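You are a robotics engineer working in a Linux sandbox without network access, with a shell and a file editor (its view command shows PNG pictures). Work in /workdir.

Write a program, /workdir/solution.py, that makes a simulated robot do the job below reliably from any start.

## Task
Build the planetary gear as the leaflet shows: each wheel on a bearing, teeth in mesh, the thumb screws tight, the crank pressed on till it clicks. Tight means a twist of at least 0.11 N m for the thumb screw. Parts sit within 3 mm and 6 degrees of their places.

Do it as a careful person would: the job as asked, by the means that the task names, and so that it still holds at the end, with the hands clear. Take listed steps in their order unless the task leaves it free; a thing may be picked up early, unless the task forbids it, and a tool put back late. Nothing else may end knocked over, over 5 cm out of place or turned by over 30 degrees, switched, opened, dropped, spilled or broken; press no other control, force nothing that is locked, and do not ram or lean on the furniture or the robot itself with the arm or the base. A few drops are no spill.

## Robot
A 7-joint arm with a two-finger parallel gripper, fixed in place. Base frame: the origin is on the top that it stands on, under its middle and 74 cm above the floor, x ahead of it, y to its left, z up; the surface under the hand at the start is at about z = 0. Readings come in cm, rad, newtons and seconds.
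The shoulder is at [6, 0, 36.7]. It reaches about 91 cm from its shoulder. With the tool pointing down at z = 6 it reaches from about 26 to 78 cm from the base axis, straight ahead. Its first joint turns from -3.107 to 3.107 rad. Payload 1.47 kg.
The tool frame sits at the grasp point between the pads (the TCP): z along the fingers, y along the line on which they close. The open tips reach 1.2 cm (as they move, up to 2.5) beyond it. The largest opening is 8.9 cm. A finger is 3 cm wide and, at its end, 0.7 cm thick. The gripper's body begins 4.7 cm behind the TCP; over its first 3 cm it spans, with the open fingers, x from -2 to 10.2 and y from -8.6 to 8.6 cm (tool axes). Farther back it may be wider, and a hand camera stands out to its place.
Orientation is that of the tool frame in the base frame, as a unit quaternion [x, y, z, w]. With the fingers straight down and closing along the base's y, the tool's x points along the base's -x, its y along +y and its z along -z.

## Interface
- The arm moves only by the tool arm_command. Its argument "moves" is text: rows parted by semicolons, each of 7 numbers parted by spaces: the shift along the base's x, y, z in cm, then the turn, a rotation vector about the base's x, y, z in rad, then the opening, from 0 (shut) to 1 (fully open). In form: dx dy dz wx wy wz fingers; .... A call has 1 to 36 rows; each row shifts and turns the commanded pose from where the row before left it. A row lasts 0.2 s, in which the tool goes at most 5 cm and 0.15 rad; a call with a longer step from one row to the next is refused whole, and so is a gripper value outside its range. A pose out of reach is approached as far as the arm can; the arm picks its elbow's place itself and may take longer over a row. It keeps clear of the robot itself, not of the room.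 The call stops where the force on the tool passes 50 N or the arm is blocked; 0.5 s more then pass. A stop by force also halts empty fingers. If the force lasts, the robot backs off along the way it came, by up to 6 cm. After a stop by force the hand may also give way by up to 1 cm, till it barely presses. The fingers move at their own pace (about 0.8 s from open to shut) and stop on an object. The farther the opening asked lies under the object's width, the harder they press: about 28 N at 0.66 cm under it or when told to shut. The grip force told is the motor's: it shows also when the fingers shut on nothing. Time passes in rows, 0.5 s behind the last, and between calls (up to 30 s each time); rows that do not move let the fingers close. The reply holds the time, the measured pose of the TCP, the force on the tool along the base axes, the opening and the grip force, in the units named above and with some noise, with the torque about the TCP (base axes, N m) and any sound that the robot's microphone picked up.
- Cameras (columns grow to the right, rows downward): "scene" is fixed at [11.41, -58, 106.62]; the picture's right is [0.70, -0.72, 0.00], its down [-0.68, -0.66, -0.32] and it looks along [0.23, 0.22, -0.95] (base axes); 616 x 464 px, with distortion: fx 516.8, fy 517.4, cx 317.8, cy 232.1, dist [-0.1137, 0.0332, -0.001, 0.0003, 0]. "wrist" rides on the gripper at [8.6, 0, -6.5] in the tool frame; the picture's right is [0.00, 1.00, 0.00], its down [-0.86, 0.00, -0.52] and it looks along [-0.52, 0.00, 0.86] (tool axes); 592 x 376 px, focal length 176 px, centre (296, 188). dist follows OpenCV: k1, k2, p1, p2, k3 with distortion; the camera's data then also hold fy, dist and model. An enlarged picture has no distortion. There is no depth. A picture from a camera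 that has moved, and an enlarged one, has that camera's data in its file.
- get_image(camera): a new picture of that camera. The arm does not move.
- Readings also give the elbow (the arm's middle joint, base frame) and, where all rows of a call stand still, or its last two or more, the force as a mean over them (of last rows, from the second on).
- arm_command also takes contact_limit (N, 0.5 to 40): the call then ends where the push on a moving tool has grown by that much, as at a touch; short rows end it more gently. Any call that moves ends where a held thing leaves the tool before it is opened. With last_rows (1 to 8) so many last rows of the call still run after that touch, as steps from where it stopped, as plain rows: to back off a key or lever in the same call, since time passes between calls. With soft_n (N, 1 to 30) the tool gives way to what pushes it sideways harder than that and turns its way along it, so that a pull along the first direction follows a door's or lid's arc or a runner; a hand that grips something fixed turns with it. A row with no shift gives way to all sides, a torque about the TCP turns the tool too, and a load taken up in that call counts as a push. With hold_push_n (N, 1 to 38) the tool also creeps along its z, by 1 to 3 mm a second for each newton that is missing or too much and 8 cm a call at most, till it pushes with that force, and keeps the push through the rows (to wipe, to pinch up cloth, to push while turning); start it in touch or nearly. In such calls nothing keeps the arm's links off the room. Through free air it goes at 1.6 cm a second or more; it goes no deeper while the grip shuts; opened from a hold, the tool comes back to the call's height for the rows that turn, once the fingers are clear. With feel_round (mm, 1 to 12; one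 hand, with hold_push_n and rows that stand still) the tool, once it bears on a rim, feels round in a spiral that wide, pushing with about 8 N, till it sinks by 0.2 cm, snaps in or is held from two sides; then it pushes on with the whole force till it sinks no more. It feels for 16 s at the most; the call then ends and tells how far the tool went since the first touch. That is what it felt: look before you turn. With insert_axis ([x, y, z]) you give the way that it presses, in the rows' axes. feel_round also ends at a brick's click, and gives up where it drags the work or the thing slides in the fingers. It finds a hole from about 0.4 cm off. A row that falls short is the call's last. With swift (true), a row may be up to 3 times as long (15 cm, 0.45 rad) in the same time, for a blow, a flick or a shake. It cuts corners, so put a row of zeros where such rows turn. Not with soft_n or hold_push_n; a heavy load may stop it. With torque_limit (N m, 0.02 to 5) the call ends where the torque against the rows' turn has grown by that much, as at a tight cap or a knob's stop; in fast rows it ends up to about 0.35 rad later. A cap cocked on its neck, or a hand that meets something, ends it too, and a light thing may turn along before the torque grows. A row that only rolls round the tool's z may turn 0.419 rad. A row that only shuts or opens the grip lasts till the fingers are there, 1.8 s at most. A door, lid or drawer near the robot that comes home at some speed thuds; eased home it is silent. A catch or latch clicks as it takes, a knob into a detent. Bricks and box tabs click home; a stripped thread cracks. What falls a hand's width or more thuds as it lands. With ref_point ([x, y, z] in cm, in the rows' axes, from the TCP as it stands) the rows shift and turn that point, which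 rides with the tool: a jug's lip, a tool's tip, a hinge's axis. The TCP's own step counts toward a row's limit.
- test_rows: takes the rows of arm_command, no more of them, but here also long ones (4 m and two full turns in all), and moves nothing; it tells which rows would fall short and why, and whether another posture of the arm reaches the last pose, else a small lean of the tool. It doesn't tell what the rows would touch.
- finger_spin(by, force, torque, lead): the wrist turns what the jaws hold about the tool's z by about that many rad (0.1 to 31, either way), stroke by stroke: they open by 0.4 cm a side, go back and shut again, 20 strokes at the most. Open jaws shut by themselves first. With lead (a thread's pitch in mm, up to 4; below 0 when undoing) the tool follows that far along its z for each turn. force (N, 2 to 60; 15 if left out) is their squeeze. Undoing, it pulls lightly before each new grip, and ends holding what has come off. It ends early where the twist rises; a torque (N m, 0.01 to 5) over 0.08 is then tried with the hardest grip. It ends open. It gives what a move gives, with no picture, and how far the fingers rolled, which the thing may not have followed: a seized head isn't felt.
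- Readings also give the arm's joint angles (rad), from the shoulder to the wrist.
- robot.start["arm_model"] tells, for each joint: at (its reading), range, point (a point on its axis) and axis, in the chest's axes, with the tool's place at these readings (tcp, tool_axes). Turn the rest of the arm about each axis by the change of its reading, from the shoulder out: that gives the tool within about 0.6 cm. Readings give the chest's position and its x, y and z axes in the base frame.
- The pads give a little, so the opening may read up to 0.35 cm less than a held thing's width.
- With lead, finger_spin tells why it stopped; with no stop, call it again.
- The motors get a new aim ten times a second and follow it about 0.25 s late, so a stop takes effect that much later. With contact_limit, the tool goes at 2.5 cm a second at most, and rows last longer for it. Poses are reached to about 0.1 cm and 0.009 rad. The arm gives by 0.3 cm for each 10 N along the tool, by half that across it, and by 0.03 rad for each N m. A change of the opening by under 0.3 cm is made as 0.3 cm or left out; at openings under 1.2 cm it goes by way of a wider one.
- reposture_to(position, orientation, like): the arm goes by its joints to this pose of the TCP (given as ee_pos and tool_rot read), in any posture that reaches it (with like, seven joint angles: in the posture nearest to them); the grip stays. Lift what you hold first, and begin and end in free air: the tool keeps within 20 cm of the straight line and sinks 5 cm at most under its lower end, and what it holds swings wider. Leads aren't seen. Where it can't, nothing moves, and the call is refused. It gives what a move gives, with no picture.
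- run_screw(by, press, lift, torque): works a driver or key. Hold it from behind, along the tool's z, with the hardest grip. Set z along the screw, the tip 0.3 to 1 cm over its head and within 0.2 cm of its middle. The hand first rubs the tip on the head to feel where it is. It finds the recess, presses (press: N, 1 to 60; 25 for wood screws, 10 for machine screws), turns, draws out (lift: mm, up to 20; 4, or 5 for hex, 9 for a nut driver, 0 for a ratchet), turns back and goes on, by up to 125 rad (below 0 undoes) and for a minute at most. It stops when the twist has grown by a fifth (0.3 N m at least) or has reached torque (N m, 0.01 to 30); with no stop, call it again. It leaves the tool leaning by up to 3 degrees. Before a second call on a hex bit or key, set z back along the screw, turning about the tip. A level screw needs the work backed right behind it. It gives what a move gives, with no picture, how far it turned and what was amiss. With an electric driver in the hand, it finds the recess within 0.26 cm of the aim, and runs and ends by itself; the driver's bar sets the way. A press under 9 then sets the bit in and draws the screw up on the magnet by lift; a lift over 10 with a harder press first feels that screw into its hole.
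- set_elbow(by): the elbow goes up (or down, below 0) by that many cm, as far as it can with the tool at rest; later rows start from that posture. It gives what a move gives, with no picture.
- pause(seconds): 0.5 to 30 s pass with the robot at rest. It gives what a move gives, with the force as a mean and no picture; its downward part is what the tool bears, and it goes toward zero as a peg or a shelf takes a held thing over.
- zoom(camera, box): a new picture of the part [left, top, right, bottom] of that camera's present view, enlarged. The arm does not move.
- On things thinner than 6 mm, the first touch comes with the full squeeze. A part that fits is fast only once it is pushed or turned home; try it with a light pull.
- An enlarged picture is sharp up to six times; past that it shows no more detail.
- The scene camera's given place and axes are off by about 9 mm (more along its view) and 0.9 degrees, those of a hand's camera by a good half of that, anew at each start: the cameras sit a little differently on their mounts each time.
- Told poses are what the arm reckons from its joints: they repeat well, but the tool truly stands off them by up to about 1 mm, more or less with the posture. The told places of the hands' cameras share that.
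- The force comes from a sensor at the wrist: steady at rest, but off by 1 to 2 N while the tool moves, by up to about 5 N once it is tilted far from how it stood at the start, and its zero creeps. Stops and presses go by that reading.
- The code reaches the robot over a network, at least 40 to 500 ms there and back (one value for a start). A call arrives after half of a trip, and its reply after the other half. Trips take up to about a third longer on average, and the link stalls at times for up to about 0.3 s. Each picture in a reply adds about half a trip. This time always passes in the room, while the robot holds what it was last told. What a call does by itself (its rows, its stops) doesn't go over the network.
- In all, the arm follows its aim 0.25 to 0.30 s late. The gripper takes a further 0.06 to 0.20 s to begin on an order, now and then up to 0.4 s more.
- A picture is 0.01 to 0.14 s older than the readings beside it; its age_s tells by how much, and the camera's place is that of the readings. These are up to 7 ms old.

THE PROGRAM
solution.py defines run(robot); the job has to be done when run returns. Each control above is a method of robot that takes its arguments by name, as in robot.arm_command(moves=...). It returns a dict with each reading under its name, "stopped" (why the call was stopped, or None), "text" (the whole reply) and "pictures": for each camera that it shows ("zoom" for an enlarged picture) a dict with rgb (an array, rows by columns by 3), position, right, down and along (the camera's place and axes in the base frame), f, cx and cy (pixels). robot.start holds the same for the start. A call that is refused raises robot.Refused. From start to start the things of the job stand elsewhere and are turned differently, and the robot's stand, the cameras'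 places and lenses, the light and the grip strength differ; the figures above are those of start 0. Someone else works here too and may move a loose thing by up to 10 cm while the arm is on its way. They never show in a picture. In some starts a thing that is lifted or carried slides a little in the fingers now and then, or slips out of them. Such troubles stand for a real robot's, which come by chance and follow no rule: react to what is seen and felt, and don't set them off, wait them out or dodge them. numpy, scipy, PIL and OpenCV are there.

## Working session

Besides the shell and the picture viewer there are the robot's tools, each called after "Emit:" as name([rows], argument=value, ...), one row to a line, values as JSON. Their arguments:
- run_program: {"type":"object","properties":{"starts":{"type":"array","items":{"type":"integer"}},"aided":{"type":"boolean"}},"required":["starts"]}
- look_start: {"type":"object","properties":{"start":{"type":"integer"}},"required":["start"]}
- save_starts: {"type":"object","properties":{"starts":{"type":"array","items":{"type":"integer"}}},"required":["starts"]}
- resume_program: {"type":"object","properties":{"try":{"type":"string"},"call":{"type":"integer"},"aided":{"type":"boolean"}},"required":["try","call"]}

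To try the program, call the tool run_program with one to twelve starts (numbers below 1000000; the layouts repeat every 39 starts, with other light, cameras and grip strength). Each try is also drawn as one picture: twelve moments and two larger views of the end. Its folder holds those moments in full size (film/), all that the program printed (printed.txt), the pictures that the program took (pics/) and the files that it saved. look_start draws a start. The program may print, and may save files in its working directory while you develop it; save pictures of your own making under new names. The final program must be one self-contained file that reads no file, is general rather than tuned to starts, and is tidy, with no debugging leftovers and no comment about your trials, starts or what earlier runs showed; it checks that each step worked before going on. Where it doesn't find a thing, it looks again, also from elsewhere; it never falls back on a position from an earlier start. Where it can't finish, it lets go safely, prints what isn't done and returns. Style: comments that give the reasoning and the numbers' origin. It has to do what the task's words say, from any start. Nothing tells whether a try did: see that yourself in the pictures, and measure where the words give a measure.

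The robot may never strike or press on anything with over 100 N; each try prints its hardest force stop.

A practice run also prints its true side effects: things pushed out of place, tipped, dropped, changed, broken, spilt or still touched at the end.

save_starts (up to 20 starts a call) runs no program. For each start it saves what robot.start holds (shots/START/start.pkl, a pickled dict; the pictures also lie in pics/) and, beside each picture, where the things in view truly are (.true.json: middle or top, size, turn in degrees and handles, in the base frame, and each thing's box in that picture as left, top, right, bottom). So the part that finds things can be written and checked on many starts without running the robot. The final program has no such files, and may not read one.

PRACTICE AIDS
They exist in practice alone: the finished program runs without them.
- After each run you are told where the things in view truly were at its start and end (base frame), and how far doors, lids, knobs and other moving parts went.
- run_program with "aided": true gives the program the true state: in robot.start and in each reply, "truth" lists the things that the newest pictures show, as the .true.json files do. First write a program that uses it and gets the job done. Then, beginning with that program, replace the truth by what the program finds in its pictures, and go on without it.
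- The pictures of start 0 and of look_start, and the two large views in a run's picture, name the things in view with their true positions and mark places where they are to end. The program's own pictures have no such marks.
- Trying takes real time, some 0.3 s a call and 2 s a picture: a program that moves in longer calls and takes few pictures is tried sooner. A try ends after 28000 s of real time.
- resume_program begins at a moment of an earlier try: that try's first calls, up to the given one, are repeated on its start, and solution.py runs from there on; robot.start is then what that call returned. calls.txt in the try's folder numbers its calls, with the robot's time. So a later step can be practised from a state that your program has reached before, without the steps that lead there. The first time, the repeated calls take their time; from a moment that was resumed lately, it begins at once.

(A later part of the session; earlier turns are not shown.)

```bash
cd /workdir; cat src/60_job.py src/70_handle.py
```

```text
# ---------------------------------------------------------------- getting about and looking

class Workplace:
    """The arm at the table: knows the kit's frame and the obstacles, travels and takes views."""

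    def __init__(self, robot):
        self.robot = robot
        self.arm = Arm(robot)
        self.kit = self.fixed = self.maps = None
        self.base = None     # the kit frame as the base plate has it: the plate lies loose on the mat
        self.things = []     # every loose thing seen, as Thing
        self.built = [Thing("base", np.eye(4))]   # the parts in their places, in the plate's frame
        self.refuted = []    # kinds and places of patches that proved to be no such part
        self.held = None     # the part in the hand, as Thing with its pose in the tool frame

    def set_kit(self, kit, leaflet_foot=lambda x: np.full(len(x), 15.5)):
        self.kit = self.base = kit
        self.fixed = Heights(kit, leaflet_foot)

    def heights(self, without=None):
        heights = self.fixed.copy()
        for frame, things in ((np.eye(4), self.things), (self.base, self.built)):
            for thing in things:
                if thing is not without:
                    heights.add(frame @ thing.pose, thing.solid)
        return heights

    def posture(self, T, heights):
        """Joint angles for T with the forearm clear of the room, or None."""
        q = self.arm.kin.inverse(T)
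        if q is None or heights.gap(self.arm.kin.link_points(q), 1.0) < 1.5:
            return None
        return q

    def bulk(self):
        """Points on the hand and on what it holds, in the tool frame."""
        load = [self.held.points[::5]] if self.held else []
        return np.vstack([*hand_points(round(self.arm.opening, 1)), *load])

    def travel(self, goal):
        """Up as far as the way needs, across as the joints would go, and down to the goal."""
        arm, heights, bulk = self.arm, self.heights(), self.bulk()
        q = arm.kin.inverse(goal)
        if q is None:
            raise Trouble("a pose is out of reach")
        # Any loose thing may have been moved into the way, so the hand crosses above them all.
        loose = max([thing.points[:, 2].max() for thing in self.things], default=PATCHES["sun"][1]) + 0.7
        start, q0 = arm.pose, arm.joints
        shares = np.linspace(0, 1, 2 + int(max(norm(goal[:3, 3] - start[:3, 3]) / 4, abs(q - q0).max() / 0.13)))
        way = [arm.kin.forward(q0 + s * (q - q0))[0] for s in shares]
        off = start[:3, 3] - way[0][:3, 3], goal[:3, 3] - way[-1][:3, 3]
        for s, T in zip(shares, way):   # the joint model is 0.6 cm off: bend the way to its ends
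            T[:3, 3] += (1 - s) * off[0] + s * off[1]
            T[2, 3] = (1 - s) * start[2, 3] + s * goal[2, 3]
        way[0], way[-1] = start, goal
        for floor in np.arange(min(start[2, 3], goal[2, 3]), 45, 1.0):
            raised = [shift(0, 0, max(0, floor - T[2, 3])) @ T for T in way]
            if all(apply(T, bulk)[:, 2].min() > loose and heights.lets_pass(T, bulk) for T in raised):
                break
        else:
            raise Trouble("no free way for the hand")
        stopped = arm.follow(raised if raised[0][2, 3] > start[2, 3] else raised[1:])
        if stopped:
            raise Trouble(f"the way was cut short: {stopped}")
        # Told poses repeat only in like postures, so a drifted elbow or wrist is set right.
        q = arm.kin.inverse(raised[-1])
        astray = norm(arm.position - raised[-1][:3, 3]) > 0.5 or norm(rotvec(goal @ inv(arm.pose))) > 0.04
        if astray or (q is not None and abs(arm.joints - q).max() > 0.6):
            high = shift(0, 0, 6) @ raised[-1]
            q = arm.kin.inverse(high)
            if q is not None:
                arm.move(shift(0, 0, 6) @ arm.pose)
                arm.reposture(high, q)
            arm.move(raised[-1])
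        if norm(arm.position - goal[:3, 3]) > 0.25 and arm.probe(goal, 8):
            arm.move(raised[-1])
            raise Trouble("the hand met something on its way down")

    def viewpoint(self, eye, points, rolls=None):
        """A tool pose that has the camera at `eye` and the points in sight above the fingers."""
        arm, heights = self.arm, self.heights()
        bearing = heading(eye - arm.kin.shoulder)
        now = -wrap(heading(arm.pose[:3, 1]) + PI / 2 - bearing)   # about the last joint's angle
        if rolls is None:
            rolls = np.r_[now, np.arange(-2.75, 2.8, 0.25)]
        options = [(abs(roll - now) + max(0, abs(roll) - 2) + 6 * abs(lean), roll, lean)
                   for roll in rolls for lean in (0, 0.25, -0.25, 0.5)]
        for _, roll, lean in sorted(options):
            T = turn(bearing * Z) @ turn(-lean * Y) @ turn((PI - roll) * Z) @ DOWN
            T[:3, 3] = eye - T[:3, :3] @ CAMERA[:3, 3]
            view = arm.camera(T)
            pixels = view.project(points)
            if (view.holds(pixels, 6).all() and pixels[:, 1].max() < view.centre[1] + 25
                    and heights.lets_pass(T, self.bulk())
                    and self.posture(T, heights) is not None):
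                return T
        return None

    def view_from(self, eyes, points, rolls=None):
        """Goes to the first of the eyes that will do; tells whether one did."""
        for eye in eyes:
            T = self.viewpoint(eye, points, rolls)
            if T is not None:
                self.travel(T)
                return True
        return False

    def find_kit(self):
        """The scene camera tells roughly where the kit is; the hand camera confirms it."""
        picture = self.robot.start["pictures"]["scene"]
        for attempt in range(3):
            for _, frame in rough_kit_frames(View(picture))[:attempt + 1]:
                self.set_kit(frame)
                if self.centre_on_base():
                    return
            self.arm.move(shift(0, 0, 40 - self.arm.position[2]) @ self.arm.pose)
            picture = self.robot.get_image(camera="scene")["pictures"]["scene"]
        raise Trouble("the base plate was not found")

    def centre_on_base(self):
        around = apply(self.kit, polar(11, angles(12), TRACK_TOP))
        if not self.view_from([apply(self.kit, (x, -3, 30)) for x in (6, 0, -6)], around):
            return False
        view, cell, box = self.arm.look(around), 0.1, (-12, 12, -12, 12)
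        light, _ = view.from_above(view.light, self.kit, box, TRACK_TOP, cell)
        off = abs(norm(plane_grid((-7.5, 7.55, -7.5, 7.55), 0, cell), axis=-1) - np.mean(TRACK_RADII))
        track, beside = off < 0.3, (off > 0.4) & (off < 0.8)
        score = cv2.filter2D(light, -1, (track / track.sum() - beside / beside.sum()).astype(np.float32))
        row, column = np.unravel_index(score.argmax(), score.shape)
        frame = self.kit @ shift(box[0] + column * cell, box[2] + row * cell, 0)
        x, share = fit_edges(grey_cues([view], track_curves), lambda x: level(frame, x), np.zeros(4),
                             np.array([1, 1, 1, 0.01]), (8, 5, 3, 2))
        if share > 0.5:
            self.set_kit(frame @ shift(x[0], x[1], 0))
        return share > 0.5

    def calibrate(self):
        """Fits the camera's seat on the hand, and the kit's pose, to views of the base plate.

        Views with the wrist rolled fix the seat sideways, leaning ones fix it along the fingers,
        and views with the plate off to one side tell the camera's roll from the kit's."""
        arm, views, biases = self.arm, [], []
        centre = apply(self.kit, (0, 0, 4.0))
        bearing = heading(centre - arm.kin.shoulder)
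        around = apply(self.kit, np.vstack([polar(7.4, angles(12), TRACK_TOP), PINS + PIN_TOP * Z]))
        for roll, lean, aside, distance in ((0, 0.45, 0, 10), (0, 0, 7, 10), (0, 0, -7, 10), (0, -0.3, 0, 12),
                                            (1.1, 0, 5, 9), (2.2, 0, -3, 10), (-1.1, 0, -5, 9), (-2.2, 0, 3, 10)):
            T = (shift(centre) @ turn((bearing + PI - roll) * Z) @ DOWN @ turn(lean * Y)
                 @ shift(-1, aside, -distance))
            self.travel(T)
            arm.rest()
            views.append(arm.look(around))
            tool, told = views[-1].told @ inv(CAMERA), told_pose(arm.reply)
            biases.append(np.r_[tool[:3, 3] - told[:3, 3], rotvec(tool @ inv(told))])
        arm.bias = np.mean(biases, 0)
        arm.mount, kit, share = fit_camera(views, self.kit)
        if share < 0.5:
            raise Trouble("the hand camera could not be calibrated on the base plate")
        grey = np.median(np.vstack([v.picture["rgb"][::4, ::4].reshape(-1, 3) for v in views]), 0)
        arm.gains = grey.mean() / grey   # mat and plate fill these pictures, and both are grey
        self.set_kit(kit)
        self.maps = Survey(kit)

    def picture_of(self, points, height, aside=np.zeros(3)):
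        """An enlarged picture of the points from about `height` above them, or None."""
        middle = points.mean(0) + aside
        inward = unit((self.arm.kin.shoulder - middle) * [1, 1, 0])
        eyes = [middle + (height + up) * Z + back * inward
                for up, back in ((0, 0), (0, -4), (0, 4), (5, 0), (5, -7), (5, 7), (10, 0), (5, 14), (10, 24))]
        return self.arm.look(points) if self.view_from(eyes, points) else None

    def picture_beside(self, points):
        """A second picture from 7 cm aside, which gives the depth, or None."""
        eye, (x, y) = self.arm.camera().eye, self.arm.pose[:3, :2].T
        x = unit(x * [1, 1, 0])
        eyes = [eye + 7 * way + up * Z for up in (0, 5) for way in (x, y, -y, -x)]
        return self.arm.look(points) if self.view_from(eyes, points) else None

    def survey(self, tiles, aside=np.zeros(3)):
        """Looks over the tiles, and takes what is in them for patches yet to be measured."""
        self.arm.grip(FULL_OPENING)
        for tile in tiles:
            view = self.picture_of(apply(self.kit, block(tile, 0, 2)), 27, aside)
            if view:
                self.maps.add(tile, view, self.base, self.built[1:])

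        def seen(thing):
            return any(inside(tile, apply(inv(self.kit), thing.middle)) for tile in tiles)

        patches = [patch for patch in self.maps.things() if seen(patch)]
        for patch in patches:
            for kind, point in self.refuted:
                patch.merit *= 0.25 if kind == patch.kind and norm((patch.middle - point)[:2]) < 1.5 else 1
        self.things = [thing for thing in self.things if not seen(thing)] + patches
        note("survey", tiles, patches)

    def survey_round(self, point, radius):
        at = apply(inv(self.kit), point)
        self.survey([tile for tile in TILES if inside(tile, at, radius)])

    def examine(self, thing):
        """Measures a thing in two close views. Tells whether it is the part it was taken for."""
        size = np.ptp(np.vstack(SOLIDS[thing.kind]), axis=0)
        radius = max(*size[:2], 0.6 * size[2], 2.4) / 2 + (2.2 if thing.kind == "crank" else 1.2)
        near = thing.middle if thing.measured else np.r_[thing.middle[:2], floors_near(self.kit, thing.middle, 0).max() + 0.8]
        around = near + np.vstack([polar(radius, angles(8)), [0.7 * size[2] * Z]])
        self.arm.grip(FULL_OPENING)
        views = [self.picture_of(around, max(15, 11 + 1.5 * radius))]
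        views += [views[0] and self.picture_beside(around)]
        pose, grade = measure(thing.kind, views, near, self.kit) if all(views) else (None, 0)
        note("examine", thing.kind, grade, pose, thing, views)
        # True parts grade 0.75 or more; a doubtful patch has to do as well.
        thing.measured = grade > (0.62 if thing.merit > 0.3 else 0.74) and not any(
            part.kind == thing.kind and norm((self.base @ part.pose - pose)[:3, 3]) < 1 for part in self.built)
        if not thing.measured:
            thing.merit = 0
            self.refuted.append((thing.kind, near))
            return False
        thing.pose, thing.solid, thing.merit = pose, SOLIDS[thing.kind], 1.0

        def stands_for_it(other):
            if other.kind == thing.kind:
                return norm((other.middle - thing.middle)[:2]) < 0.4 * size[:2].max()
            return not other.measured and thing.kind != "ring" and thing.distance(other.middle) < 0.3

        self.things = [other for other in self.things if other is thing or not stands_for_it(other)]
        return True


# ---------------------------------------------------------------- taking and setting down

ROOM_COST = {1.0: 0, 0.5: 0.3, 0.25: 1.2, 0.12: 3.0}
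RELEASE = 0.6     # the fingers open by this much to let go
Pick = collections.namedtuple("Pick", "grasp opening")


class Handler(Workplace):
    """Plans grasps, picks parts up, checks how they sit in the hand and sets them down."""

    grasp = None    # by which the held part was taken
    scene = None    # where a part was last handled, and so where to look if it is lost

    def strain(self, T, openings, heights):
        """A cost for having the tool at T: little room, the last joint or the elbow near an end."""
        room = heights.room(T, openings)
        q = self.posture(T, heights) if room else None
        if q is None or self.arm.kin.inverse(shift(0, 0, 7) @ T) is None:
            return np.inf
        return ROOM_COST[room] + 0.1 * abs(q[6]) + max(0, abs(q[6]) - 2.3) + 2 * max(0, 0.8 - q[3]) + 0.2 * abs(q[4])

    def best_goal(self, in_hand, width, goals, heights, enough=0.0):
        """The cheapest of the goals for a part held so, with its cost."""
        best = (np.inf, None)
        for goal in goals:
            T = goal @ inv(in_hand)
            if T[2, 2] < -0.45:   # the fingers lean by 63 degrees at most
                best = min(best, (self.strain(T, (width + RELEASE,), heights), goal), key=first)
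            if best[0] < enough:
                break
        return best

    def plan(self, thing, grasps, goals_for, heights):
        """The cheapest Pick with which the part can also be brought to a goal, or None."""
        own = heights.copy()
        own.grid[:] = -1
        own.add(thing.pose, thing.solid)
        best, least = None, np.inf
        for grasp in grasps:
            if grasp.cost + 0.15 >= least:
                break
            T, up = thing.pose @ grasp.pose, thing.pose[:3, :3] @ grasp.up
            for play, cost in ((1.2, grasp.cost), (0.6, grasp.cost + 0.4)):
                opening = grasp.width + play
                if cost >= least or not heights.room(shift(2 * up) @ T, (opening,)):
                    continue
                if up[2] > 0.98 and own.gap(apply(T, np.vstack(hand_points(round(opening, 1)))), 0.05) < 0:
                    continue
                cost += self.strain(T, (opening, grasp.width), heights)
                if cost < least:
                    cost += self.best_goal(inv(grasp.pose), grasp.width, goals_for(grasp), heights, 0.8)[0] // 0.8
                if cost < least:
                    best, least = Pick(grasp, opening), cost
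        return best

    def part_fitter(self, thing, margin=0.4):
        """Takes a picture where the hand is; returns a function that fits the part's pose to it."""
        points = thing.points
        view = self.arm.look(np.vstack([points.min(0) - margin, points.max(0) + margin, points]))
        cover = self.arm.fingers_in(view)
        knurl = thing.kind == "screw" and Knurl([view], thing.middle, [cover])
        cues = [unhidden(cue, cover) for cue in part_cues(thing.kind, view)]

        def fit(start, pivot, spread):
            if knurl:
                pose, grade = knurl.refine(start, pivot, spread)
            else:
                pose, grade = refine(cues, start, pivot, spread, (12, 8, 5, 3, 2))
            note("fit", thing.kind, grade, pose, thing.pose, pivot, view)
            return ring_phase([view], pose) if thing.kind == "ring" else pose, grade

        return fit

    def pick(self, thing, pick):
        arm, grasp = self.arm, pick.grasp
        up = thing.pose[:3, :3] @ grasp.up
        tips = apply(grasp.pose, hand_points(round(grasp.width, 1))[0]) @ grasp.up
        depth = (np.vstack(SHAPES[thing.kind]) @ grasp.up).max() - tips.min()
        self.scene = thing.middle
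        arm.grip(pick.opening)
        self.travel(shift((depth + 2.5) * up) @ thing.pose @ grasp.pose)
        pose, grade = self.part_fitter(thing)(thing.pose, shift(thing.middle), (0.15, 0.15, 1e-4, 1e-4, 1e-4, 0.04))
        if grade < 0.45 or norm(Thing(thing.kind, pose).middle - thing.middle) > 0.4:
            raise Trouble(f"the {thing.kind} is no longer where it was")
        thing.pose = pose
        T = pose @ grasp.pose
        arm.move(shift((depth + 0.4) * up) @ T)
        touched = arm.probe(T, 4)
        if touched and (arm.position - T[:3, 3]) @ up > 0.25:
            raise Trouble(f"the fingers met something above the {thing.kind}")
        if not touched and norm(arm.position - T[:3, 3]) > 0.1:
            arm.move(T)
        before = arm.pose
        arm.grip(0)
        # The pads centre the part between them; the closing may also shake the arm a little.
        in_hand = inv(shift((arm.position - before[:3, 3]) * [0, 0, 1]) @ before) @ pose
        in_hand = shift(0, -(in_hand @ grasp.pose)[1, 3], 0) @ in_hand
        note("picked", thing.kind, arm.opening, in_hand, inv(grasp.pose))
        if not -0.4 < arm.opening - grasp.width < 0.25:
            arm.grip(pick.opening)
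            raise Trouble(f"the fingers closed to {arm.opening:.1f} cm on the {thing.kind}")
        self.things.remove(thing)
        self.held, self.grasp = Thing(thing.kind, in_hand), grasp
        arm.move(shift(1.8 * up) @ arm.pose, 0.75)

    def holding(self):
        return self.held is not None and self.arm.opening > 0.6 * self.grasp.width

    def check_hold(self):
        """Measures where the part sits between the pads: it can slide and swing in their plane."""
        arm = self.arm
        if not self.holding():
            raise Trouble(f"the {self.held.kind} has slipped out of the fingers")
        thing = Thing(self.held.kind, arm.pose @ self.held.pose)
        closing = arm.pose[:3, 1]
        pivot = shift(apply(arm.pose, (0, 0, tip_reach(self.grasp.width) - 0.5)))
        pivot[:3, :3] = np.stack([unit(np.cross(closing, Z)), closing, unit(Z - closing * closing[2])], 1)
        fit = self.part_fitter(thing, 0.8)
        free = (0.1, 0.03, 0.15, 0.005, 0.03, 0.02)
        pose, grade = fit(thing.pose, pivot, free)
        for drop, swung in itertools.product((0.2, 0.45, 0.7, 1.0), (0, 0.15, -0.15)):
            if grade > 0.62:
                break
            start = pivot @ shift(0, 0, -drop) @ turn(swung * Y) @ inv(pivot) @ thing.pose
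            pose, grade = max((pose, grade), fit(start, pivot, free), key=lambda found: found[1])
        if grade < 0.45:
            raise Trouble(f"the {thing.kind} has shifted in the fingers past measuring")
        # One picture tells the depth only to a millimetre, so less than that is no sideways slide.
        aside = (inv(pivot) @ pose @ inv(thing.pose) @ pivot)[0, 3]
        if abs(aside) < 0.12:
            pose, _ = fit(shift(-aside * pivot[:3, 0]) @ pose, pivot, (0.015,) + free[1:])
        self.held.pose = inv(arm.pose) @ pose

    def carry(self, goals, hover):
        """Brings the held part above the best of the goals, and returns that goal."""
        cost, goal = self.best_goal(self.held.pose, self.grasp.width, goals, self.heights())
        if goal is None:
            raise Trouble(f"there is no room to put the {self.held.kind} down as it is held")
        note("goal", cost)
        self.travel(shift(0, 0, hover) @ goal @ inv(self.held.pose))
        self.check_hold()
        return goal

    def let_go(self):
        """Opens the fingers a little; returns the part as it was left."""
        thing = Thing(self.held.kind, self.arm.pose @ self.held.pose)
        self.arm.grip(self.grasp.width + RELEASE)
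        self.held, self.scene = None, thing.middle
        return thing

    def set_down(self, goal):
        """Lowers the held part from above the goal till it touches, and leaves it there."""
        T = goal @ inv(self.held.pose)
        self.arm.move(shift(0, 0, 1.2) @ T)
        self.arm.probe(shift(0, 0, -0.6) @ T, 2.5, 0.3)
        self.things.append(self.let_go())
        self.arm.lift(3.5)
```

```bash
cd /workdir; cat src/72_fetch.py src/75_fit.py src/80_build.py; cat dev/hooks.py dev/off.py build.sh
```

```text
# ---------------------------------------------------------------- fetching a part the right way up

class Fetcher(Handler):
    """Finds a part and ends up holding it from above, turning it over on the way if need be."""

    def find(self, kind, passed_over=()):
        """A measured part of that kind. If none is known, the table is searched again tile by tile,
        at last from the sides too, which shows what the gear hides."""
        here = apply(inv(self.kit), self.arm.position if self.scene is None else self.scene)
        nearest = sorted(TILES, key=lambda tile: norm(np.reshape(tile, (2, 2)).mean(1) - here[:2]))
        looks = [(tile, np.zeros(3)) for tile in nearest + OUTER_TILES]
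        looks += [(tile, self.kit[:3, :3] @ aside) for aside in ((7, 4, -4), (-7, -4, -4)) for tile in nearest]
        while True:
            least = 0.3 if len(looks) > 2 * len(TILES) else 0.02
            known = [t for t in self.things if t.kind == kind and t.merit > least and t not in passed_over]
            if known:
                thing = max(known, key=lambda t: (t.measured, t.merit))
                likely = thing.merit > 0.5
                if self.examine(thing):
                    return thing
                if likely:   # it may have been moved, by 10 cm at most
                    self.survey_round(thing.middle, 10)
            elif looks and not passed_over:
                tile, aside = looks.pop(0)
                self.survey([tile], aside)
            else:
                return None

    def neighbours(self, thing, reach):
        points = thing.points[::4]
        gaps = [(min(map(other.distance, points[cv2.convexHull(points[:, :2].astype(np.float32), returnPoints=False).ravel()])), other)
                for other in self.things if other is not thing]
        return [other for gap, other in sorted(gaps, key=first) if gap < reach]

    def measure_neighbours(self, thing, reach):
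        for other in self.neighbours(thing, reach):
            if other in self.things and not other.measured and other.merit > 0.3:
                self.examine(other)

    def spots_for(self, kind, near, heights):
        """A few places on the mat that are clear all round and in easy reach."""
        radius = np.ptp(np.vstack(SOLIDS[kind]), axis=0).max() / 2 + 0.8
        spots, spare = heights.free_spots(radius)
        reach = norm((spots - self.arm.kin.shoulder)[:, :2], axis=1)
        costs = 0.03 * norm(spots - near, axis=1) - np.minimum(spare, 4) + 0.15 * np.maximum(abs(reach - 48) - 9, 0)
        # What rolls off the mat's edge there would fall from the table.
        costs += 0.5 * np.maximum(MAT[2] + 7 - apply(inv(self.kit), spots)[:, 1], 0)
        chosen = []
        for spot in spots[np.argsort(costs)]:
            if len(chosen) < 4 and all(norm(spot - other) > 7 for other in chosen):
                chosen.append(spot)
        return chosen

    def sockets(self, heights):
        """Poses for a screw in those sockets of the rack that are free."""
        tops = [self.kit @ shift(*at, RACK_TOP) for at in RACK_SOCKETS]
        return [top @ shift(0, 0, -RACK_DEPTH) for top in tops if heights.gap(top[None, :3, 3], 1.0) > -0.1]

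    def ways_to_move(self, thing, heights):
        """Functions that give the goals for a grasp: standing the part up first, else laying it where
        that will be easy, with its top end towards the robot."""
        kind, spots = thing.kind, self.spots_for(thing.kind, thing.middle, heights)

        def standing(grasp):
            if kind == "screw":
                return [socket @ turn(a * Z) for socket in self.sockets(heights) for a in angles(16)]
            ends = (Z, -Z) if kind in ("spacer", "bearing") else (Z,)
            return [resting(kind, up, spot, a) for spot in spots for up in ends for a in angles(12)]

        def lying(grasp):
            across = unit(np.cross(Z, grasp.pose[:3, 1]))
            goals = []
            for spot, up in itertools.product(spots, (across, -across) if abs(grasp.up[2]) > 0.7 else (grasp.up,)):
                home = heading(self.arm.kin.shoulder - spot) - heading(resting(kind, up, spot, 0)[:3, 2])
                goals += [resting(kind, up, spot, home + a) for a in (0, 0.5, -0.5, 1.0, -1.0)]
            return goals

        return [standing, lying] if kind in ON_ITS_SIDE and thing.pose[2, 2] < 0.7 else [standing]

    def move_part(self, thing):
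        """Sets a part down elsewhere, better placed for taking. Tells whether there was a way."""
        heights = self.heights(thing)
        for goals_for in self.ways_to_move(thing, heights):
            pick = self.plan(thing, grasps_of(thing), goals_for, heights)
            note("plan", thing.kind, goals_for.__name__, pick)
            if pick:
                self.pick(thing, pick)
                goals = goals_for(pick.grasp)
                if thing.kind == "screw" and goals[0][2, 2] > 0.9:
                    self.stand_in_rack(goals)
                else:
                    self.set_down(self.carry(goals, 3.0))
                return True
        return False

    def fetch(self, kind, goals):
        """Ends holding a part of that kind along its axis, so that it can be put at one of the goals."""
        passed_over = []
        for _ in range(10):
            thing = self.find(kind, passed_over)
            if thing is None and not passed_over:
                raise Lost(f"no {kind} is to be found")
            if thing is None:   # each of them is hemmed in
                in_the_way = [other for other in self.neighbours(passed_over[0], 9) if other.measured and other.merit]
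                if not any(self.move_part(other) for other in in_the_way[:4]):
                    raise Trouble(f"the fingers cannot get at the {kind}")
                passed_over = []
                continue
            for reach in (3.0, 9.0):
                self.measure_neighbours(thing, reach)
                plumb = [grasp for grasp in grasps_of(thing) if grasp.plumb]
                pick = self.plan(thing, plumb, lambda grasp: goals, self.heights(thing))
                note("plan", kind, "direct", pick)
                if pick:
                    return self.pick(thing, pick)
                if self.move_part(thing):
                    break
            else:
                passed_over.append(thing)
        raise Trouble(f"the {kind} could not be stood up")

    def tap_in(self, T, mouth, depth):
        """Tries the held screw's tip on spots ever farther round T, the tool's pose with the tip
        `mouth` down its hole, till it goes in by `depth`. Dragging it would swing it in the pads."""
        arm = self.arm
        along, across = unit(np.cross(T[:3, 1], Z)), T[:3, 1]
        grid = [np.array([i + j / 2, 0.87 * j]) * 0.1 for i in range(-6, 7) for j in range(-3, 4)]
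        arm.settle(shift(0, 0, mouth + 0.3) @ T)
        # The picture that found the hole is least sure along the camera's view.
        for a, b in sorted(grid, key=lambda spot: np.hypot(spot[0], 1.6 * spot[1]))[:36]:
            over = shift(a * along + b * across) @ T
            arm.follow([shift(0, 0, T[2, 3] + mouth + 0.3 - arm.position[2]) @ arm.pose,
                        shift(0, 0, mouth + 0.3) @ over, shift(0, 0, mouth + 0.3) @ over,
                        shift(0, 0, mouth - depth - 0.15) @ over], 0.3, contact_limit=2.5)
            note("tap", np.array([a, b]), arm.position - T[:3, 3] - mouth * Z)
            if not self.holding():
                break
            if arm.position[2] < T[2, 3] + mouth - depth:
                return
        raise Trouble("the screw's tip did not find the hole")

    def stand_in_rack(self, goals):
        """A screw cannot stand by itself, and it is taken aslant from where it lies: the rack holds
        it while the hand changes its grip."""
        arm = self.arm
        goal = self.carry(goals, RACK_DEPTH + 6.0)
        bosses = apply(self.kit, np.vstack([cylinder(1.0, RACK_TOP, RACK_TOP, at, 8) for at in RACK_SOCKETS]))
        views, covers = [], []
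        for hover in (6.0, 3.0):
            arm.move(shift(0, 0, RACK_DEPTH + hover) @ goal @ inv(self.held.pose))
            views.append(arm.look(bosses[norm(bosses - goal[:3, 3], axis=1) < 3]))
            covers.append(arm.fingers_in(views[-1]) | silhouette(views[-1], arm.pose @ self.held.pose, self.held.solid))
        cues = [unhidden(cue, cover) for cue, cover in zip(grey_cues(views, socket_curves), covers)]
        socket, share = refine(cues, goal, shift(goal[:3, 3]), (0.25, 0.25, 0.12, 1e-4, 1e-4, 1e-4), (20, 12, 8, 5, 3, 2))
        note("socket", share, socket, goal, views)
        self.check_hold()
        self.tap_in((socket if share > 0.4 else goal) @ inv(self.held.pose), RACK_DEPTH, 0.4)
        arm.probe(shift(0, 0, -0.6) @ arm.pose, 2.5, 0.3)
        self.things.append(self.let_go())
        arm.lift(3.5)


# ---------------------------------------------------------------- putting parts in their places

class Fitter(Fetcher):
    """Brings a held part down onto its seat, and presses it home if it is a tight fit."""

    def locate(self):
        """Measures the base anew from where the hand is: it can creep on the mat, and the arm's
        own error differs by a millimetre from posture to posture."""
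        arm = self.arm
        view = arm.look(apply(self.base, np.vstack([polar(6.8, angles(12), TRACK_TOP), PINS + PIN_TOP * Z])))
        low = high = arm.fingers_in(view)
        if self.held:
            low = high = low | silhouette(view, arm.pose @ self.held.pose, self.held.solid)
        for part in self.built[1:]:
            mask = silhouette(view, self.base @ part.pose, part.solid)
            low, high = low | mask, high | mask if part.kind in ("sun", "screw", "crank") else high
        track, pins = grey_cues([view], track_curves, pin_curves)
        x, share = fit_edges([unhidden(track, low), unhidden(pins, high)], lambda x: level(self.base, x), np.zeros(4),
                             np.array([0.2, 0.2, 0.1, 0.01]), (8, 5, 3, 2, 2))
        note("locate", x, share, view)
        if share > 0.4:
            self.base = level(self.base, x)

    def loading_step(self, down):
        """Under load the arm springs mostly about its shoulder, so outwards as well as up, and
        would drag the base along. This step of the aim adds load and no side force."""
        lever = self.arm.position - self.arm.kin.shoulder
        return down * np.r_[0.8 * lever[2] * lever[:2] / (lever[:2] @ lever[:2]), -1]

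    def stir(self, radius, axis, twist_by, load=0.2):
        """Bears lightly on the part and takes it once round a small circle, turning it to and fro
        about its axis, so that its chamfers catch; then lets the load and the side force off."""
        arm = self.arm
        arm.rest()
        zero, start, step = arm.force, arm.pose, self.loading_step(load)
        poses = [shift(step)] + [shift(step + polar(radius, a)) @ about(axis, twist_by * np.sin(a) * Z) for a in angles(8)]
        arm.follow([P @ start for P in poses + [shift(step)] * 3])
        force = arm.force - zero
        note("stir", radius, arm.position - start[:3, 3], force)
        arm.rows([np.r_[np.clip(0.025 * force * [1, 1, 0], -0.2, 0.2) - self.loading_step(0.04 * force[2]), 0, 0, 0]])

    def push(self, seat, limit, stride=0.35):
        """From a light touch, pushes straight down in short steps till the TCP bottoms at the
        height `seat` or the force reaches the limit; then eases off. Returns the height left."""
        arm = self.arm
        arm.rest()
        zero, spring, loading = arm.force, np.zeros(3), 1.0
        for _ in range(40):
            force, before = arm.force - zero, arm.position
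            if force[2] > limit or before[2] < seat - 0.35:
                break
            down = np.clip((limit + 1 - force[2]) * 0.04, 0.08, stride)   # the arm yields 0.4 mm/N
            if loading < 0.2 and before[2] > seat + 0.9:
                down = 0.7
            step = self.loading_step(loading * down) - (1 - loading) * down * Z
            step[:2] += np.clip(0.02 * force[:2], -0.15, 0.15)
            stopped = arm.rows([np.r_[step, 0, 0, 0], np.zeros(6), np.zeros(6)])
            spring = np.zeros(3) if stopped else spring + step - (arm.position - before)
            loading = np.clip(1 - 1.5 * (before - arm.position)[2] / down, 0, 1)
            note("step", arm.position[2] - seat, arm.force - zero, arm.position[:2], arm.opening)
            if stopped and LET_SLIP not in stopped:
                break
            if loading > 0.6 and arm.force[2] - zero[2] > force[2] + 10 * down and arm.position[2] < seat + 0.15:
                break
        left = arm.position[2] - seat
        arm.rows([np.r_[-spring / 3, 0, 0, 0]] * 3)
        return left

    def press(self, part, spot, opening, start, limit=44):
        """Presses a part home with the finger tips on a spot of it, which stands at most `start`
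        above its place. Returns how far above its place the spot ended."""
        arm, heights = self.arm, self.heights()
        heights.clear(apply(self.base @ part.pose, spot), 0.7)   # a pin may rise between the tips

        def tool(roll):
            tips = apply(self.base @ part.pose, spot)
            return shift(tips + tip_reach(opening) * Z) @ turn((heading(arm.kin.shoulder - tips) + roll) * Z) @ turn(PI * X)

        # The tips hold best against side forces that run across their closing axis.
        roll = min(PI + angles(24), key=lambda a: self.strain(shift(0, 0, 0.2) @ tool(a), (opening,), heights) + 2 * abs(np.sin(a)))
        hover = shift(0, 0, start + 2.0) @ tool(roll)
        arm.lift(max(0.5, hover[2, 3] - arm.position[2]))
        arm.grip(opening)
        if norm(hover[:3, 3] - arm.position) < 2 and abs(arm.joints - arm.kin.inverse(hover)).max() < 1.7 and part.kind != "crank":
            arm.move(hover)
        else:
            self.travel(hover)
        self.locate()
        T = tool(roll)
        arm.settle(shift(0, 0, start + 0.4) @ T)
        arm.probe(shift(0, 0, -0.4) @ T, 3)
        left = self.push(T[2, 3], limit)
        arm.lift(start + 2.0 - left, 1.0)
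        note("pressed", left)
        return left

    def work_in(self, seat, step):
        """Lowers the held part onto its seat, stirring it where it catches, till it is down or a
        tight fit has taken hold of it. Returns the height left."""
        arm = self.arm
        T = self.base @ seat @ inv(self.held.pose)
        arm.settle(shift(0, 0, step.entry + 0.3) @ T)
        radius = 0.18
        for _ in range(7):
            before = arm.position[2] - T[2, 3]
            arm.probe(shift(0, 0, -before - 0.4) @ arm.pose, 3)
            left = arm.position[2] - T[2, 3]
            note("lowered", left, (arm.position - T[:3, 3])[:2])
            if left < 0.2 or radius > 0.4 or not self.holding():
                break
            self.stir(radius, apply(self.base, seat[:3, 3]), step.twist * radius / 0.18, 0.3 if step.bites else 0.2)
            if arm.position[2] - T[2, 3] < step.bites:
                break
            radius += 0.08 * (arm.position[2] - T[2, 3] > before - 0.6)
        return self.push(T[2, 3], 9, 0.25)


# ---------------------------------------------------------------- the leaflet's steps

# place: of the part's underside, in the plate's frame; turns: how many headings are alike;
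# entry: the height above that place at which the part can first touch; hover: from where the
# pins are in sight past it; bites: the height under which a tight fit holds it (0 for a loose
# one); twist: how far to turn it to and fro where it catches; tips: where the finger tips bear
# on it to press it home, and their opening.
Step = collections.namedtuple("Step", "kind place turns entry hover bites twist tips", defaults=(0, 0, None))
SPACER_SEAT = COLLAR_TOP + 0.7
CARRIER_SEAT = SPACER_SEAT + 2.2
SUN_SHOULDER, SUN_TOP = COLLAR_TOP + 5.35, COLLAR_TOP + 6.6
STEPS = (
    [Step("bearing", at + COLLAR_TOP * Z, 24, top - COLLAR_TOP, 6.1, top - COLLAR_TOP - 0.17, 0, (0.7, 1.2))
     for at, top in zip([np.zeros(3), *PINS], [CENTRE_PIN_TOP] + 3 * [PIN_TOP])]
    + [Step("planet", pin + COLLAR_TOP * Z, 12, 3.6, 6.8, 0.65, 0, (1.4, 1.2)) for pin in PINS]
    + [Step("sun", COLLAR_TOP * Z, 12, 3.1, 6.8, 0.65, 0.07, (6.6, 0.15)),
       Step("ring", TRACK_TOP * Z, 36, 3.7, 7.5, 0, 0.025)]
    + [Step("spacer", pin + SPACER_SEAT * Z, 24, 2.9, 6.5) for pin in PINS]
    + [Step("carrier", CARRIER_SEAT * Z, 3, 3.7, 6.0, 0, 0.03)]
    + [Step("screw", pin + (PIN_TOP - 1.0) * Z, 24, 1.0, 5.5) for pin in PINS]
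    + [Step("crank", SUN_SHOULDER * Z, 1, 1.25, 4.0, 1.1, 0, (1.27, 1.2))])


class Builder(Fitter):
    def planets_heading(self):
        """The mean heading of the planets' teeth, from their pattern of colour round each pin."""
        view = self.picture_of(apply(self.base, polar(6.5, angles(12), 4.0)), 20)
        if view is None:
            raise Trouble("the planets cannot be seen")
        colour, around = colourfulness(view.rgb, "planet"), angles(360)
        teeth = [(sample(colour, view.project(apply(self.base, pin + polar(1.9, around, COLLAR_TOP + 0.9)))[None])[0]
                  * np.exp(12j * around)).mean() for pin in PINS]
        note("teeth", np.degrees(np.angle(teeth) / 12), np.abs(teeth), view)
        return np.angle(sum(teeth)) / 12

    def seats(self, step):
        """The poses in which the part is right. Of 12 : 12 : 36 teeth, a gap has to face a tooth."""
        yaw = PIN_ANGLES[0] if step.kind == "carrier" else 0
        if step.kind in ("sun", "ring"):
            planets = self.planets_heading()
            yaw = PI / 12 - planets if step.kind == "sun" else (planets - PI / 12) / 3
        return [shift(step.place) @ turn((yaw + a) * Z) for a in angles(step.turns)]

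    def fit(self, step):
        seats = self.seats(step)
        self.fetch(step.kind, [self.base @ seat for seat in seats])
        seat = inv(self.base) @ self.carry([self.base @ seat for seat in seats], step.hover)
        self.locate()
        if step.kind == "screw":
            return self.screw_in(seat, step)
        left = self.work_in(seat, step)
        note("worked", step.kind, left)
        if not self.holding() or not -0.3 < left < max(step.bites + 0.1, 0.3):
            raise Trouble(f"the {step.kind} stopped {left:.1f} cm above its place")
        self.let_go()
        part = Thing(step.kind, seat)
        self.built.append(part)
        if step.tips:
            for _ in range(3):
                left = self.press(part, step.tips[0] * Z, step.tips[1], max(left, 0) + 0.3)
                if left < 0.15:
                    break
            if abs(left) > 0.3:
                self.built.remove(part)
                raise Trouble(f"pressed down, the {step.kind} was {left:.1f} cm off its height")
        else:
            self.arm.lift(step.entry + 1.5)
        note("built", part)

    def screw_in(self, seat, step):
        arm = self.arm
        self.tap_in(self.base @ seat @ inv(self.held.pose), step.entry, 0.15)

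    def recover(self):
        """Leaves the hand empty and clear after a trouble, and looks at what has become of things."""
        arm = self.arm
        if self.held and not self.holding():
            self.held, self.scene = None, arm.position
        if self.held:
            arm.lift(3.0)
            kind, heights = self.held.kind, self.heights()
            spots = self.spots_for(kind, arm.position, heights)
            goals = [resting(kind, up, spot, a) for up in (self.grasp.up, Z) for spot in spots for a in angles(12)]
            goal = self.best_goal(self.held.pose, self.grasp.width, goals, heights, 1.0)[1]
            if goal is None:
                raise Trouble(f"there is nowhere to put the {kind} down")
            self.travel(shift(0, 0, 3) @ goal @ inv(self.held.pose))
            self.set_down(goal)
            return
        arm.lift(max(0.5, 15 - arm.position[2]))
        if self.scene is not None:
            self.survey_round(self.scene, 11)

    def do(self, step):
        """Does a step, setting things straight and trying again after each trouble."""
        troubled = False
        for _ in range(8):
            try:
                if troubled:
                    self.recover()
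                return self.fit(step)
            except Lost:
                raise
            except (Trouble, self.robot.Refused) as trouble:
                print(f"{step.kind}: {trouble}")
                note("TROUBLE", trouble)
                troubled = True
        raise Trouble(f"the {step.kind} could not be fitted")


# ---- development only
import pickle, time, sys, os, traceback
from PIL import Image
np.set_printoptions(suppress=True,precision=2,linewidth=200)
USUAL={'stopped','text','t','ee_pos','tool_rot','contact_force','mean force','wrist_torque','opening','gripper_force','joint angles','elbow',"joints allow a turn about the tool's z of",'chest position','chest axes','pictures','truth'}
class Spy:
    def __init__(s,robot): s._r=robot; s.start=robot.start; s.Refused=robot.Refused; s.n=0; s.truth=robot.start.get('truth'); s.log=open('log.txt','w'); s.t=0
    def __getattr__(s,k):
        f=getattr(s._r,k)
        def g(**a):
            s.n+=1; r=f(**a)
            if r.get('truth'): s.truth=r['truth']
            if 'ee_pos' in r:
                s.t=r['t']; m=a.get('moves',''); extra={i:j for i,j in r.items() if i not in USUAL}
                tail=r['text'].split(']]')[-1].strip().replace('\n',' | ').replace('the force on the tool changed by as much as was asked','touch').split('; the commanded')[0]
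                s.log.write(f"{s.n} {k[:7]} {m.count(';')+1} {dict((i,j) for i,j in a.items() if i not in('moves','like','position','orientation')) or ''} t{r['t']} {r['ee_pos']} F{r['contact_force']} T{r['wrist_torque']} o{r['opening']} g{r['gripper_force']} q{np.round(r['joint angles'],1).tolist()} {tail} {extra or ''}\n".replace(', ',' '))
                if extra: say('EXTRA',extra)
            else: s.log.write(f"{s.n} {k}\n")
            s.log.flush(); return r
        return g
SPY=None; W=None; LAST=[None]
def six(T): return np.r_[T[:3,3],rotvec(T)]
def say(*a):
    SPY.log.write('# '+' '.join(str(np.round(x,2)) if isinstance(x,(float,np.ndarray)) else str(x) for x in a)+'\n'); SPY.log.flush()
def draw(name,view,pts):
    im=cv2.resize(view.picture['rgb'],None,fx=2,fy=2,interpolation=cv2.INTER_CUBIC)
    for u in np.clip(view.project(pts),-9,5e3)*2-.5: cv2.circle(im,(int(round(u[0])),int(round(u[1]))),1,(255,0,255),-1)
    Image.fromarray(im).save(name+'.jpg',quality=88)
def curve(kind,view,pose): return apply(pose,(seal_curves(view,pose) if kind=='bearing' else outline(view,pose,SHAPES[kind],0,spacing=8))[0])
def note(what,*a):
    if SPY is None: return
    n=SPY.n
    if what=='examine':
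        say(what,n,a[0],float(a[1]),'merit',float(a[3].merit),(inv(W.kit)@(a[3].pose if a[2] is None else a[2]))[:3,3],*(() if a[2] is None else ('tilt',np.degrees(slant(a[2])))))
        if all(a[4]): dump(f'ex{n}',dict(kind=a[0],thing=tdump(a[3]),views=[vdump(v) for v in a[4]],pose=a[2],kit=W.kit))
        if a[2] is not None: draw(f'ex{n}',a[4][0],curve(a[0],a[4][0],a[2]))
    elif what=='fit':
        kind,g,pose,old,pivot,view=a; say('fit',n,kind,float(g),six(inv(pivot)@pose@inv(old)@pivot))
        dump(f'fit{n}',dict(kind=kind,pose=pose,old=old,pivot=pivot,view=vdump(view),tool=W.arm.pose,opening=W.arm.opening,kit=W.kit)); draw(f'fit{n}',view,curve(kind,view,pose))
    elif what=='locate':
        say(what,n,a[0][:3],round(a[0][3],3),float(a[1])); view=a[2]; T=level(W.base,a[0])
        dump(f'loc{n}',dict(view=vdump(view),kit=W.base,x=a[0],tool=W.arm.pose,opening=W.arm.opening,held=tdump(W.held),built=[tdump(t) for t in W.built[1:]]))
        draw(f'loc{n}',view,apply(T,np.vstack([track_curves(view,T)[0],pin_curves(view,T)[0][::3]])))
    elif what=='socket':
        say(what,n,float(a[0]),(a[1]-a[2])[:3,3]); dump(f'soc{n}',dict(views=[vdump(v) for v in a[3]],goal=a[2],socket=a[1],held=tdump(W.held),tool=W.arm.pose))
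        for i,v in enumerate(a[3]): draw(f'soc{n}_{i}',v,apply(a[1],socket_curves(v,a[1])[0]))
    elif what=='teeth': say(what,n,a[0],a[1]); dump(f'teeth{n}',dict(view=vdump(a[2]),base=W.base)); Image.fromarray(a[2].picture['rgb']).save(f'teeth{n}.png')
    elif what=='picked': say(what,a[0],a[1],six(a[2]@inv(a[3])))
    elif what=='plan': say(what,a[0],a[1],a[2] and ('cost',round(float(a[2].grasp.cost),2),'open',round(a[2].opening,2),'z.up',round(float(a[2].grasp.pose[:3,2]@a[2].grasp.up),2),'cam',round(float(a[2].grasp.pose[:3,0]@a[2].grasp.up),2)))
    elif what=='survey': say(what,len(a[0]),[(t.kind[:3],*np.round(apply(inv(W.kit),t.middle)[:2]).astype(int).tolist(),round(float(t.merit),1)) for t in a[1] if t.merit>.25])
    elif what=='built': say('BUILT',a[0].kind,'t',SPY.t,'base',(inv(W.kit)@W.base)[:3,3],round(heading((inv(W.kit)@W.base)[:3,0]),3))
    else: say(what,*a)
def dump(name,obj): pickle.dump(obj,open(name+'.pkl','wb'))
def vdump(v): return dict(picture=v.picture,mount=np.r_[(inv(v.told)@v.camera)[:3,3],rotvec(inv(v.told)@v.camera)],gains=v.gains)
def tdump(t): return None if t is None else dict(t.__dict__)
def tload(d):
    if d is None: return None
    t=object.__new__(Thing); t.__dict__.update(d); return t
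def save(w,name):
    a=w.arm; say('CHECKPOINT',name,'call',SPY.n)
    dump('cp_'+name,dict(n=SPY.n,start={k:v for k,v in SPY.start.items()},arm=dict(reply=a.reply,asked=a.asked,bias=a.bias,mount=a.mount,gains=a.gains),kit=w.kit,base=w.base,things=[tdump(t) for t in w.things],built=[tdump(t) for t in w.built],held=tdump(w.held),
       grasp=w.grasp and tuple(w.grasp),rest=dict(scene=w.scene,refuted=w.refuted)))
def begin(robot,cls,path=None):
    global SPY,W
    SPY=Spy(robot)
    if path is None:
        W=cls(SPY); return W
    d=pickle.load(open(path,'rb')); SPY.start=d['start']; SPY.n=d['n']; W=w=cls(SPY); w.arm.__dict__.update(d['arm']); w.set_kit(d['kit'])
    w.things=[tload(t) for t in d['things']]; w.built=[tload(t) for t in d['built']] or w.built; w.base=d.get('base',w.kit); w.held=tload(d['held']); w.__dict__.update(d['rest']); w.maps=Survey(w.kit)
    w.grasp=d.get('grasp') and Grasp(*d['grasp'])
    w.arm.rest(); return w
def shot(w,name,centre,r):
    v=w.arm.look(np.array(centre)+np.vstack([polar(r,angles(8)),[r*Z*.5,-r*Z*.5]])); Image.fromarray(v.picture['rgb']).save(name+'.png'); dump(name,vdump(v)); return v
def which():
    return int(os.getcwd().rsplit('start',1)[1]) if 'start' in os.getcwd() else -1
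import sys, json, pickle, glob, time
sys.path.insert(0,'/workdir')
from sol import *
from PIL import Image
from mont import mont
np.set_printoptions(suppress=True,precision=3,linewidth=170)
def loadpic(path):
    d=json.load(open(path+'.json')); d['rgb']=np.array(Image.open(path+'.png').convert('RGB')); return d
def vload(d): return View(d['picture'],d['mount'],d['gains'])
def overlay(view,pts,s=2,col=(255,0,255),im=None):
    if im is None: im=cv2.resize(view.picture['rgb'],None,fx=s,fy=s,interpolation=cv2.INTER_CUBIC)
    for u in view.project(pts)*s-0.5: cv2.circle(im,(int(round(u[0])),int(round(u[1]))),1,col,-1)
    return im
def truth0(s): return json.load(open(f'/workdir/shots/{s}/pics/000_scene.true.json'))['things']
def kit0(s):
    b=[t for t in truth0(s) if t['name']=='skate bearing']; yaw=rad(b[0]['yaw'])
    c=np.mean([t['centre'] for t in b],0); c[2]=0
    return shift(c)@turn(yaw*Z)@shift(19.25,15,0)
class Dummy:
    def __init__(s,n): s.start=pickle.load(open(f'/workdir/shots/{n}/start.pkl','rb'))
STARTS=[0,2,3,4,6,8,10,12,16,17]
def data(s): return pickle.load(open(f'/workdir/runs/006_start{s}/data.pkl','rb'))
KIND={'skate bearing':'bearing','planet gear':'planet','sun gear':'sun','ring gear':'ring','brass spacer':'spacer','carrier bridge':'carrier','thumb screw':'screw','crank':'crank','hand crank':'crank'}
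#!/bin/bash
# usage: build.sh [dev files...]   (concatenates the sources; dev files are appended)
cd /workdir; cat src/*.py > sol.py; cat sol.py "$@" > solution.py; python3 -m py_compile solution.py
```

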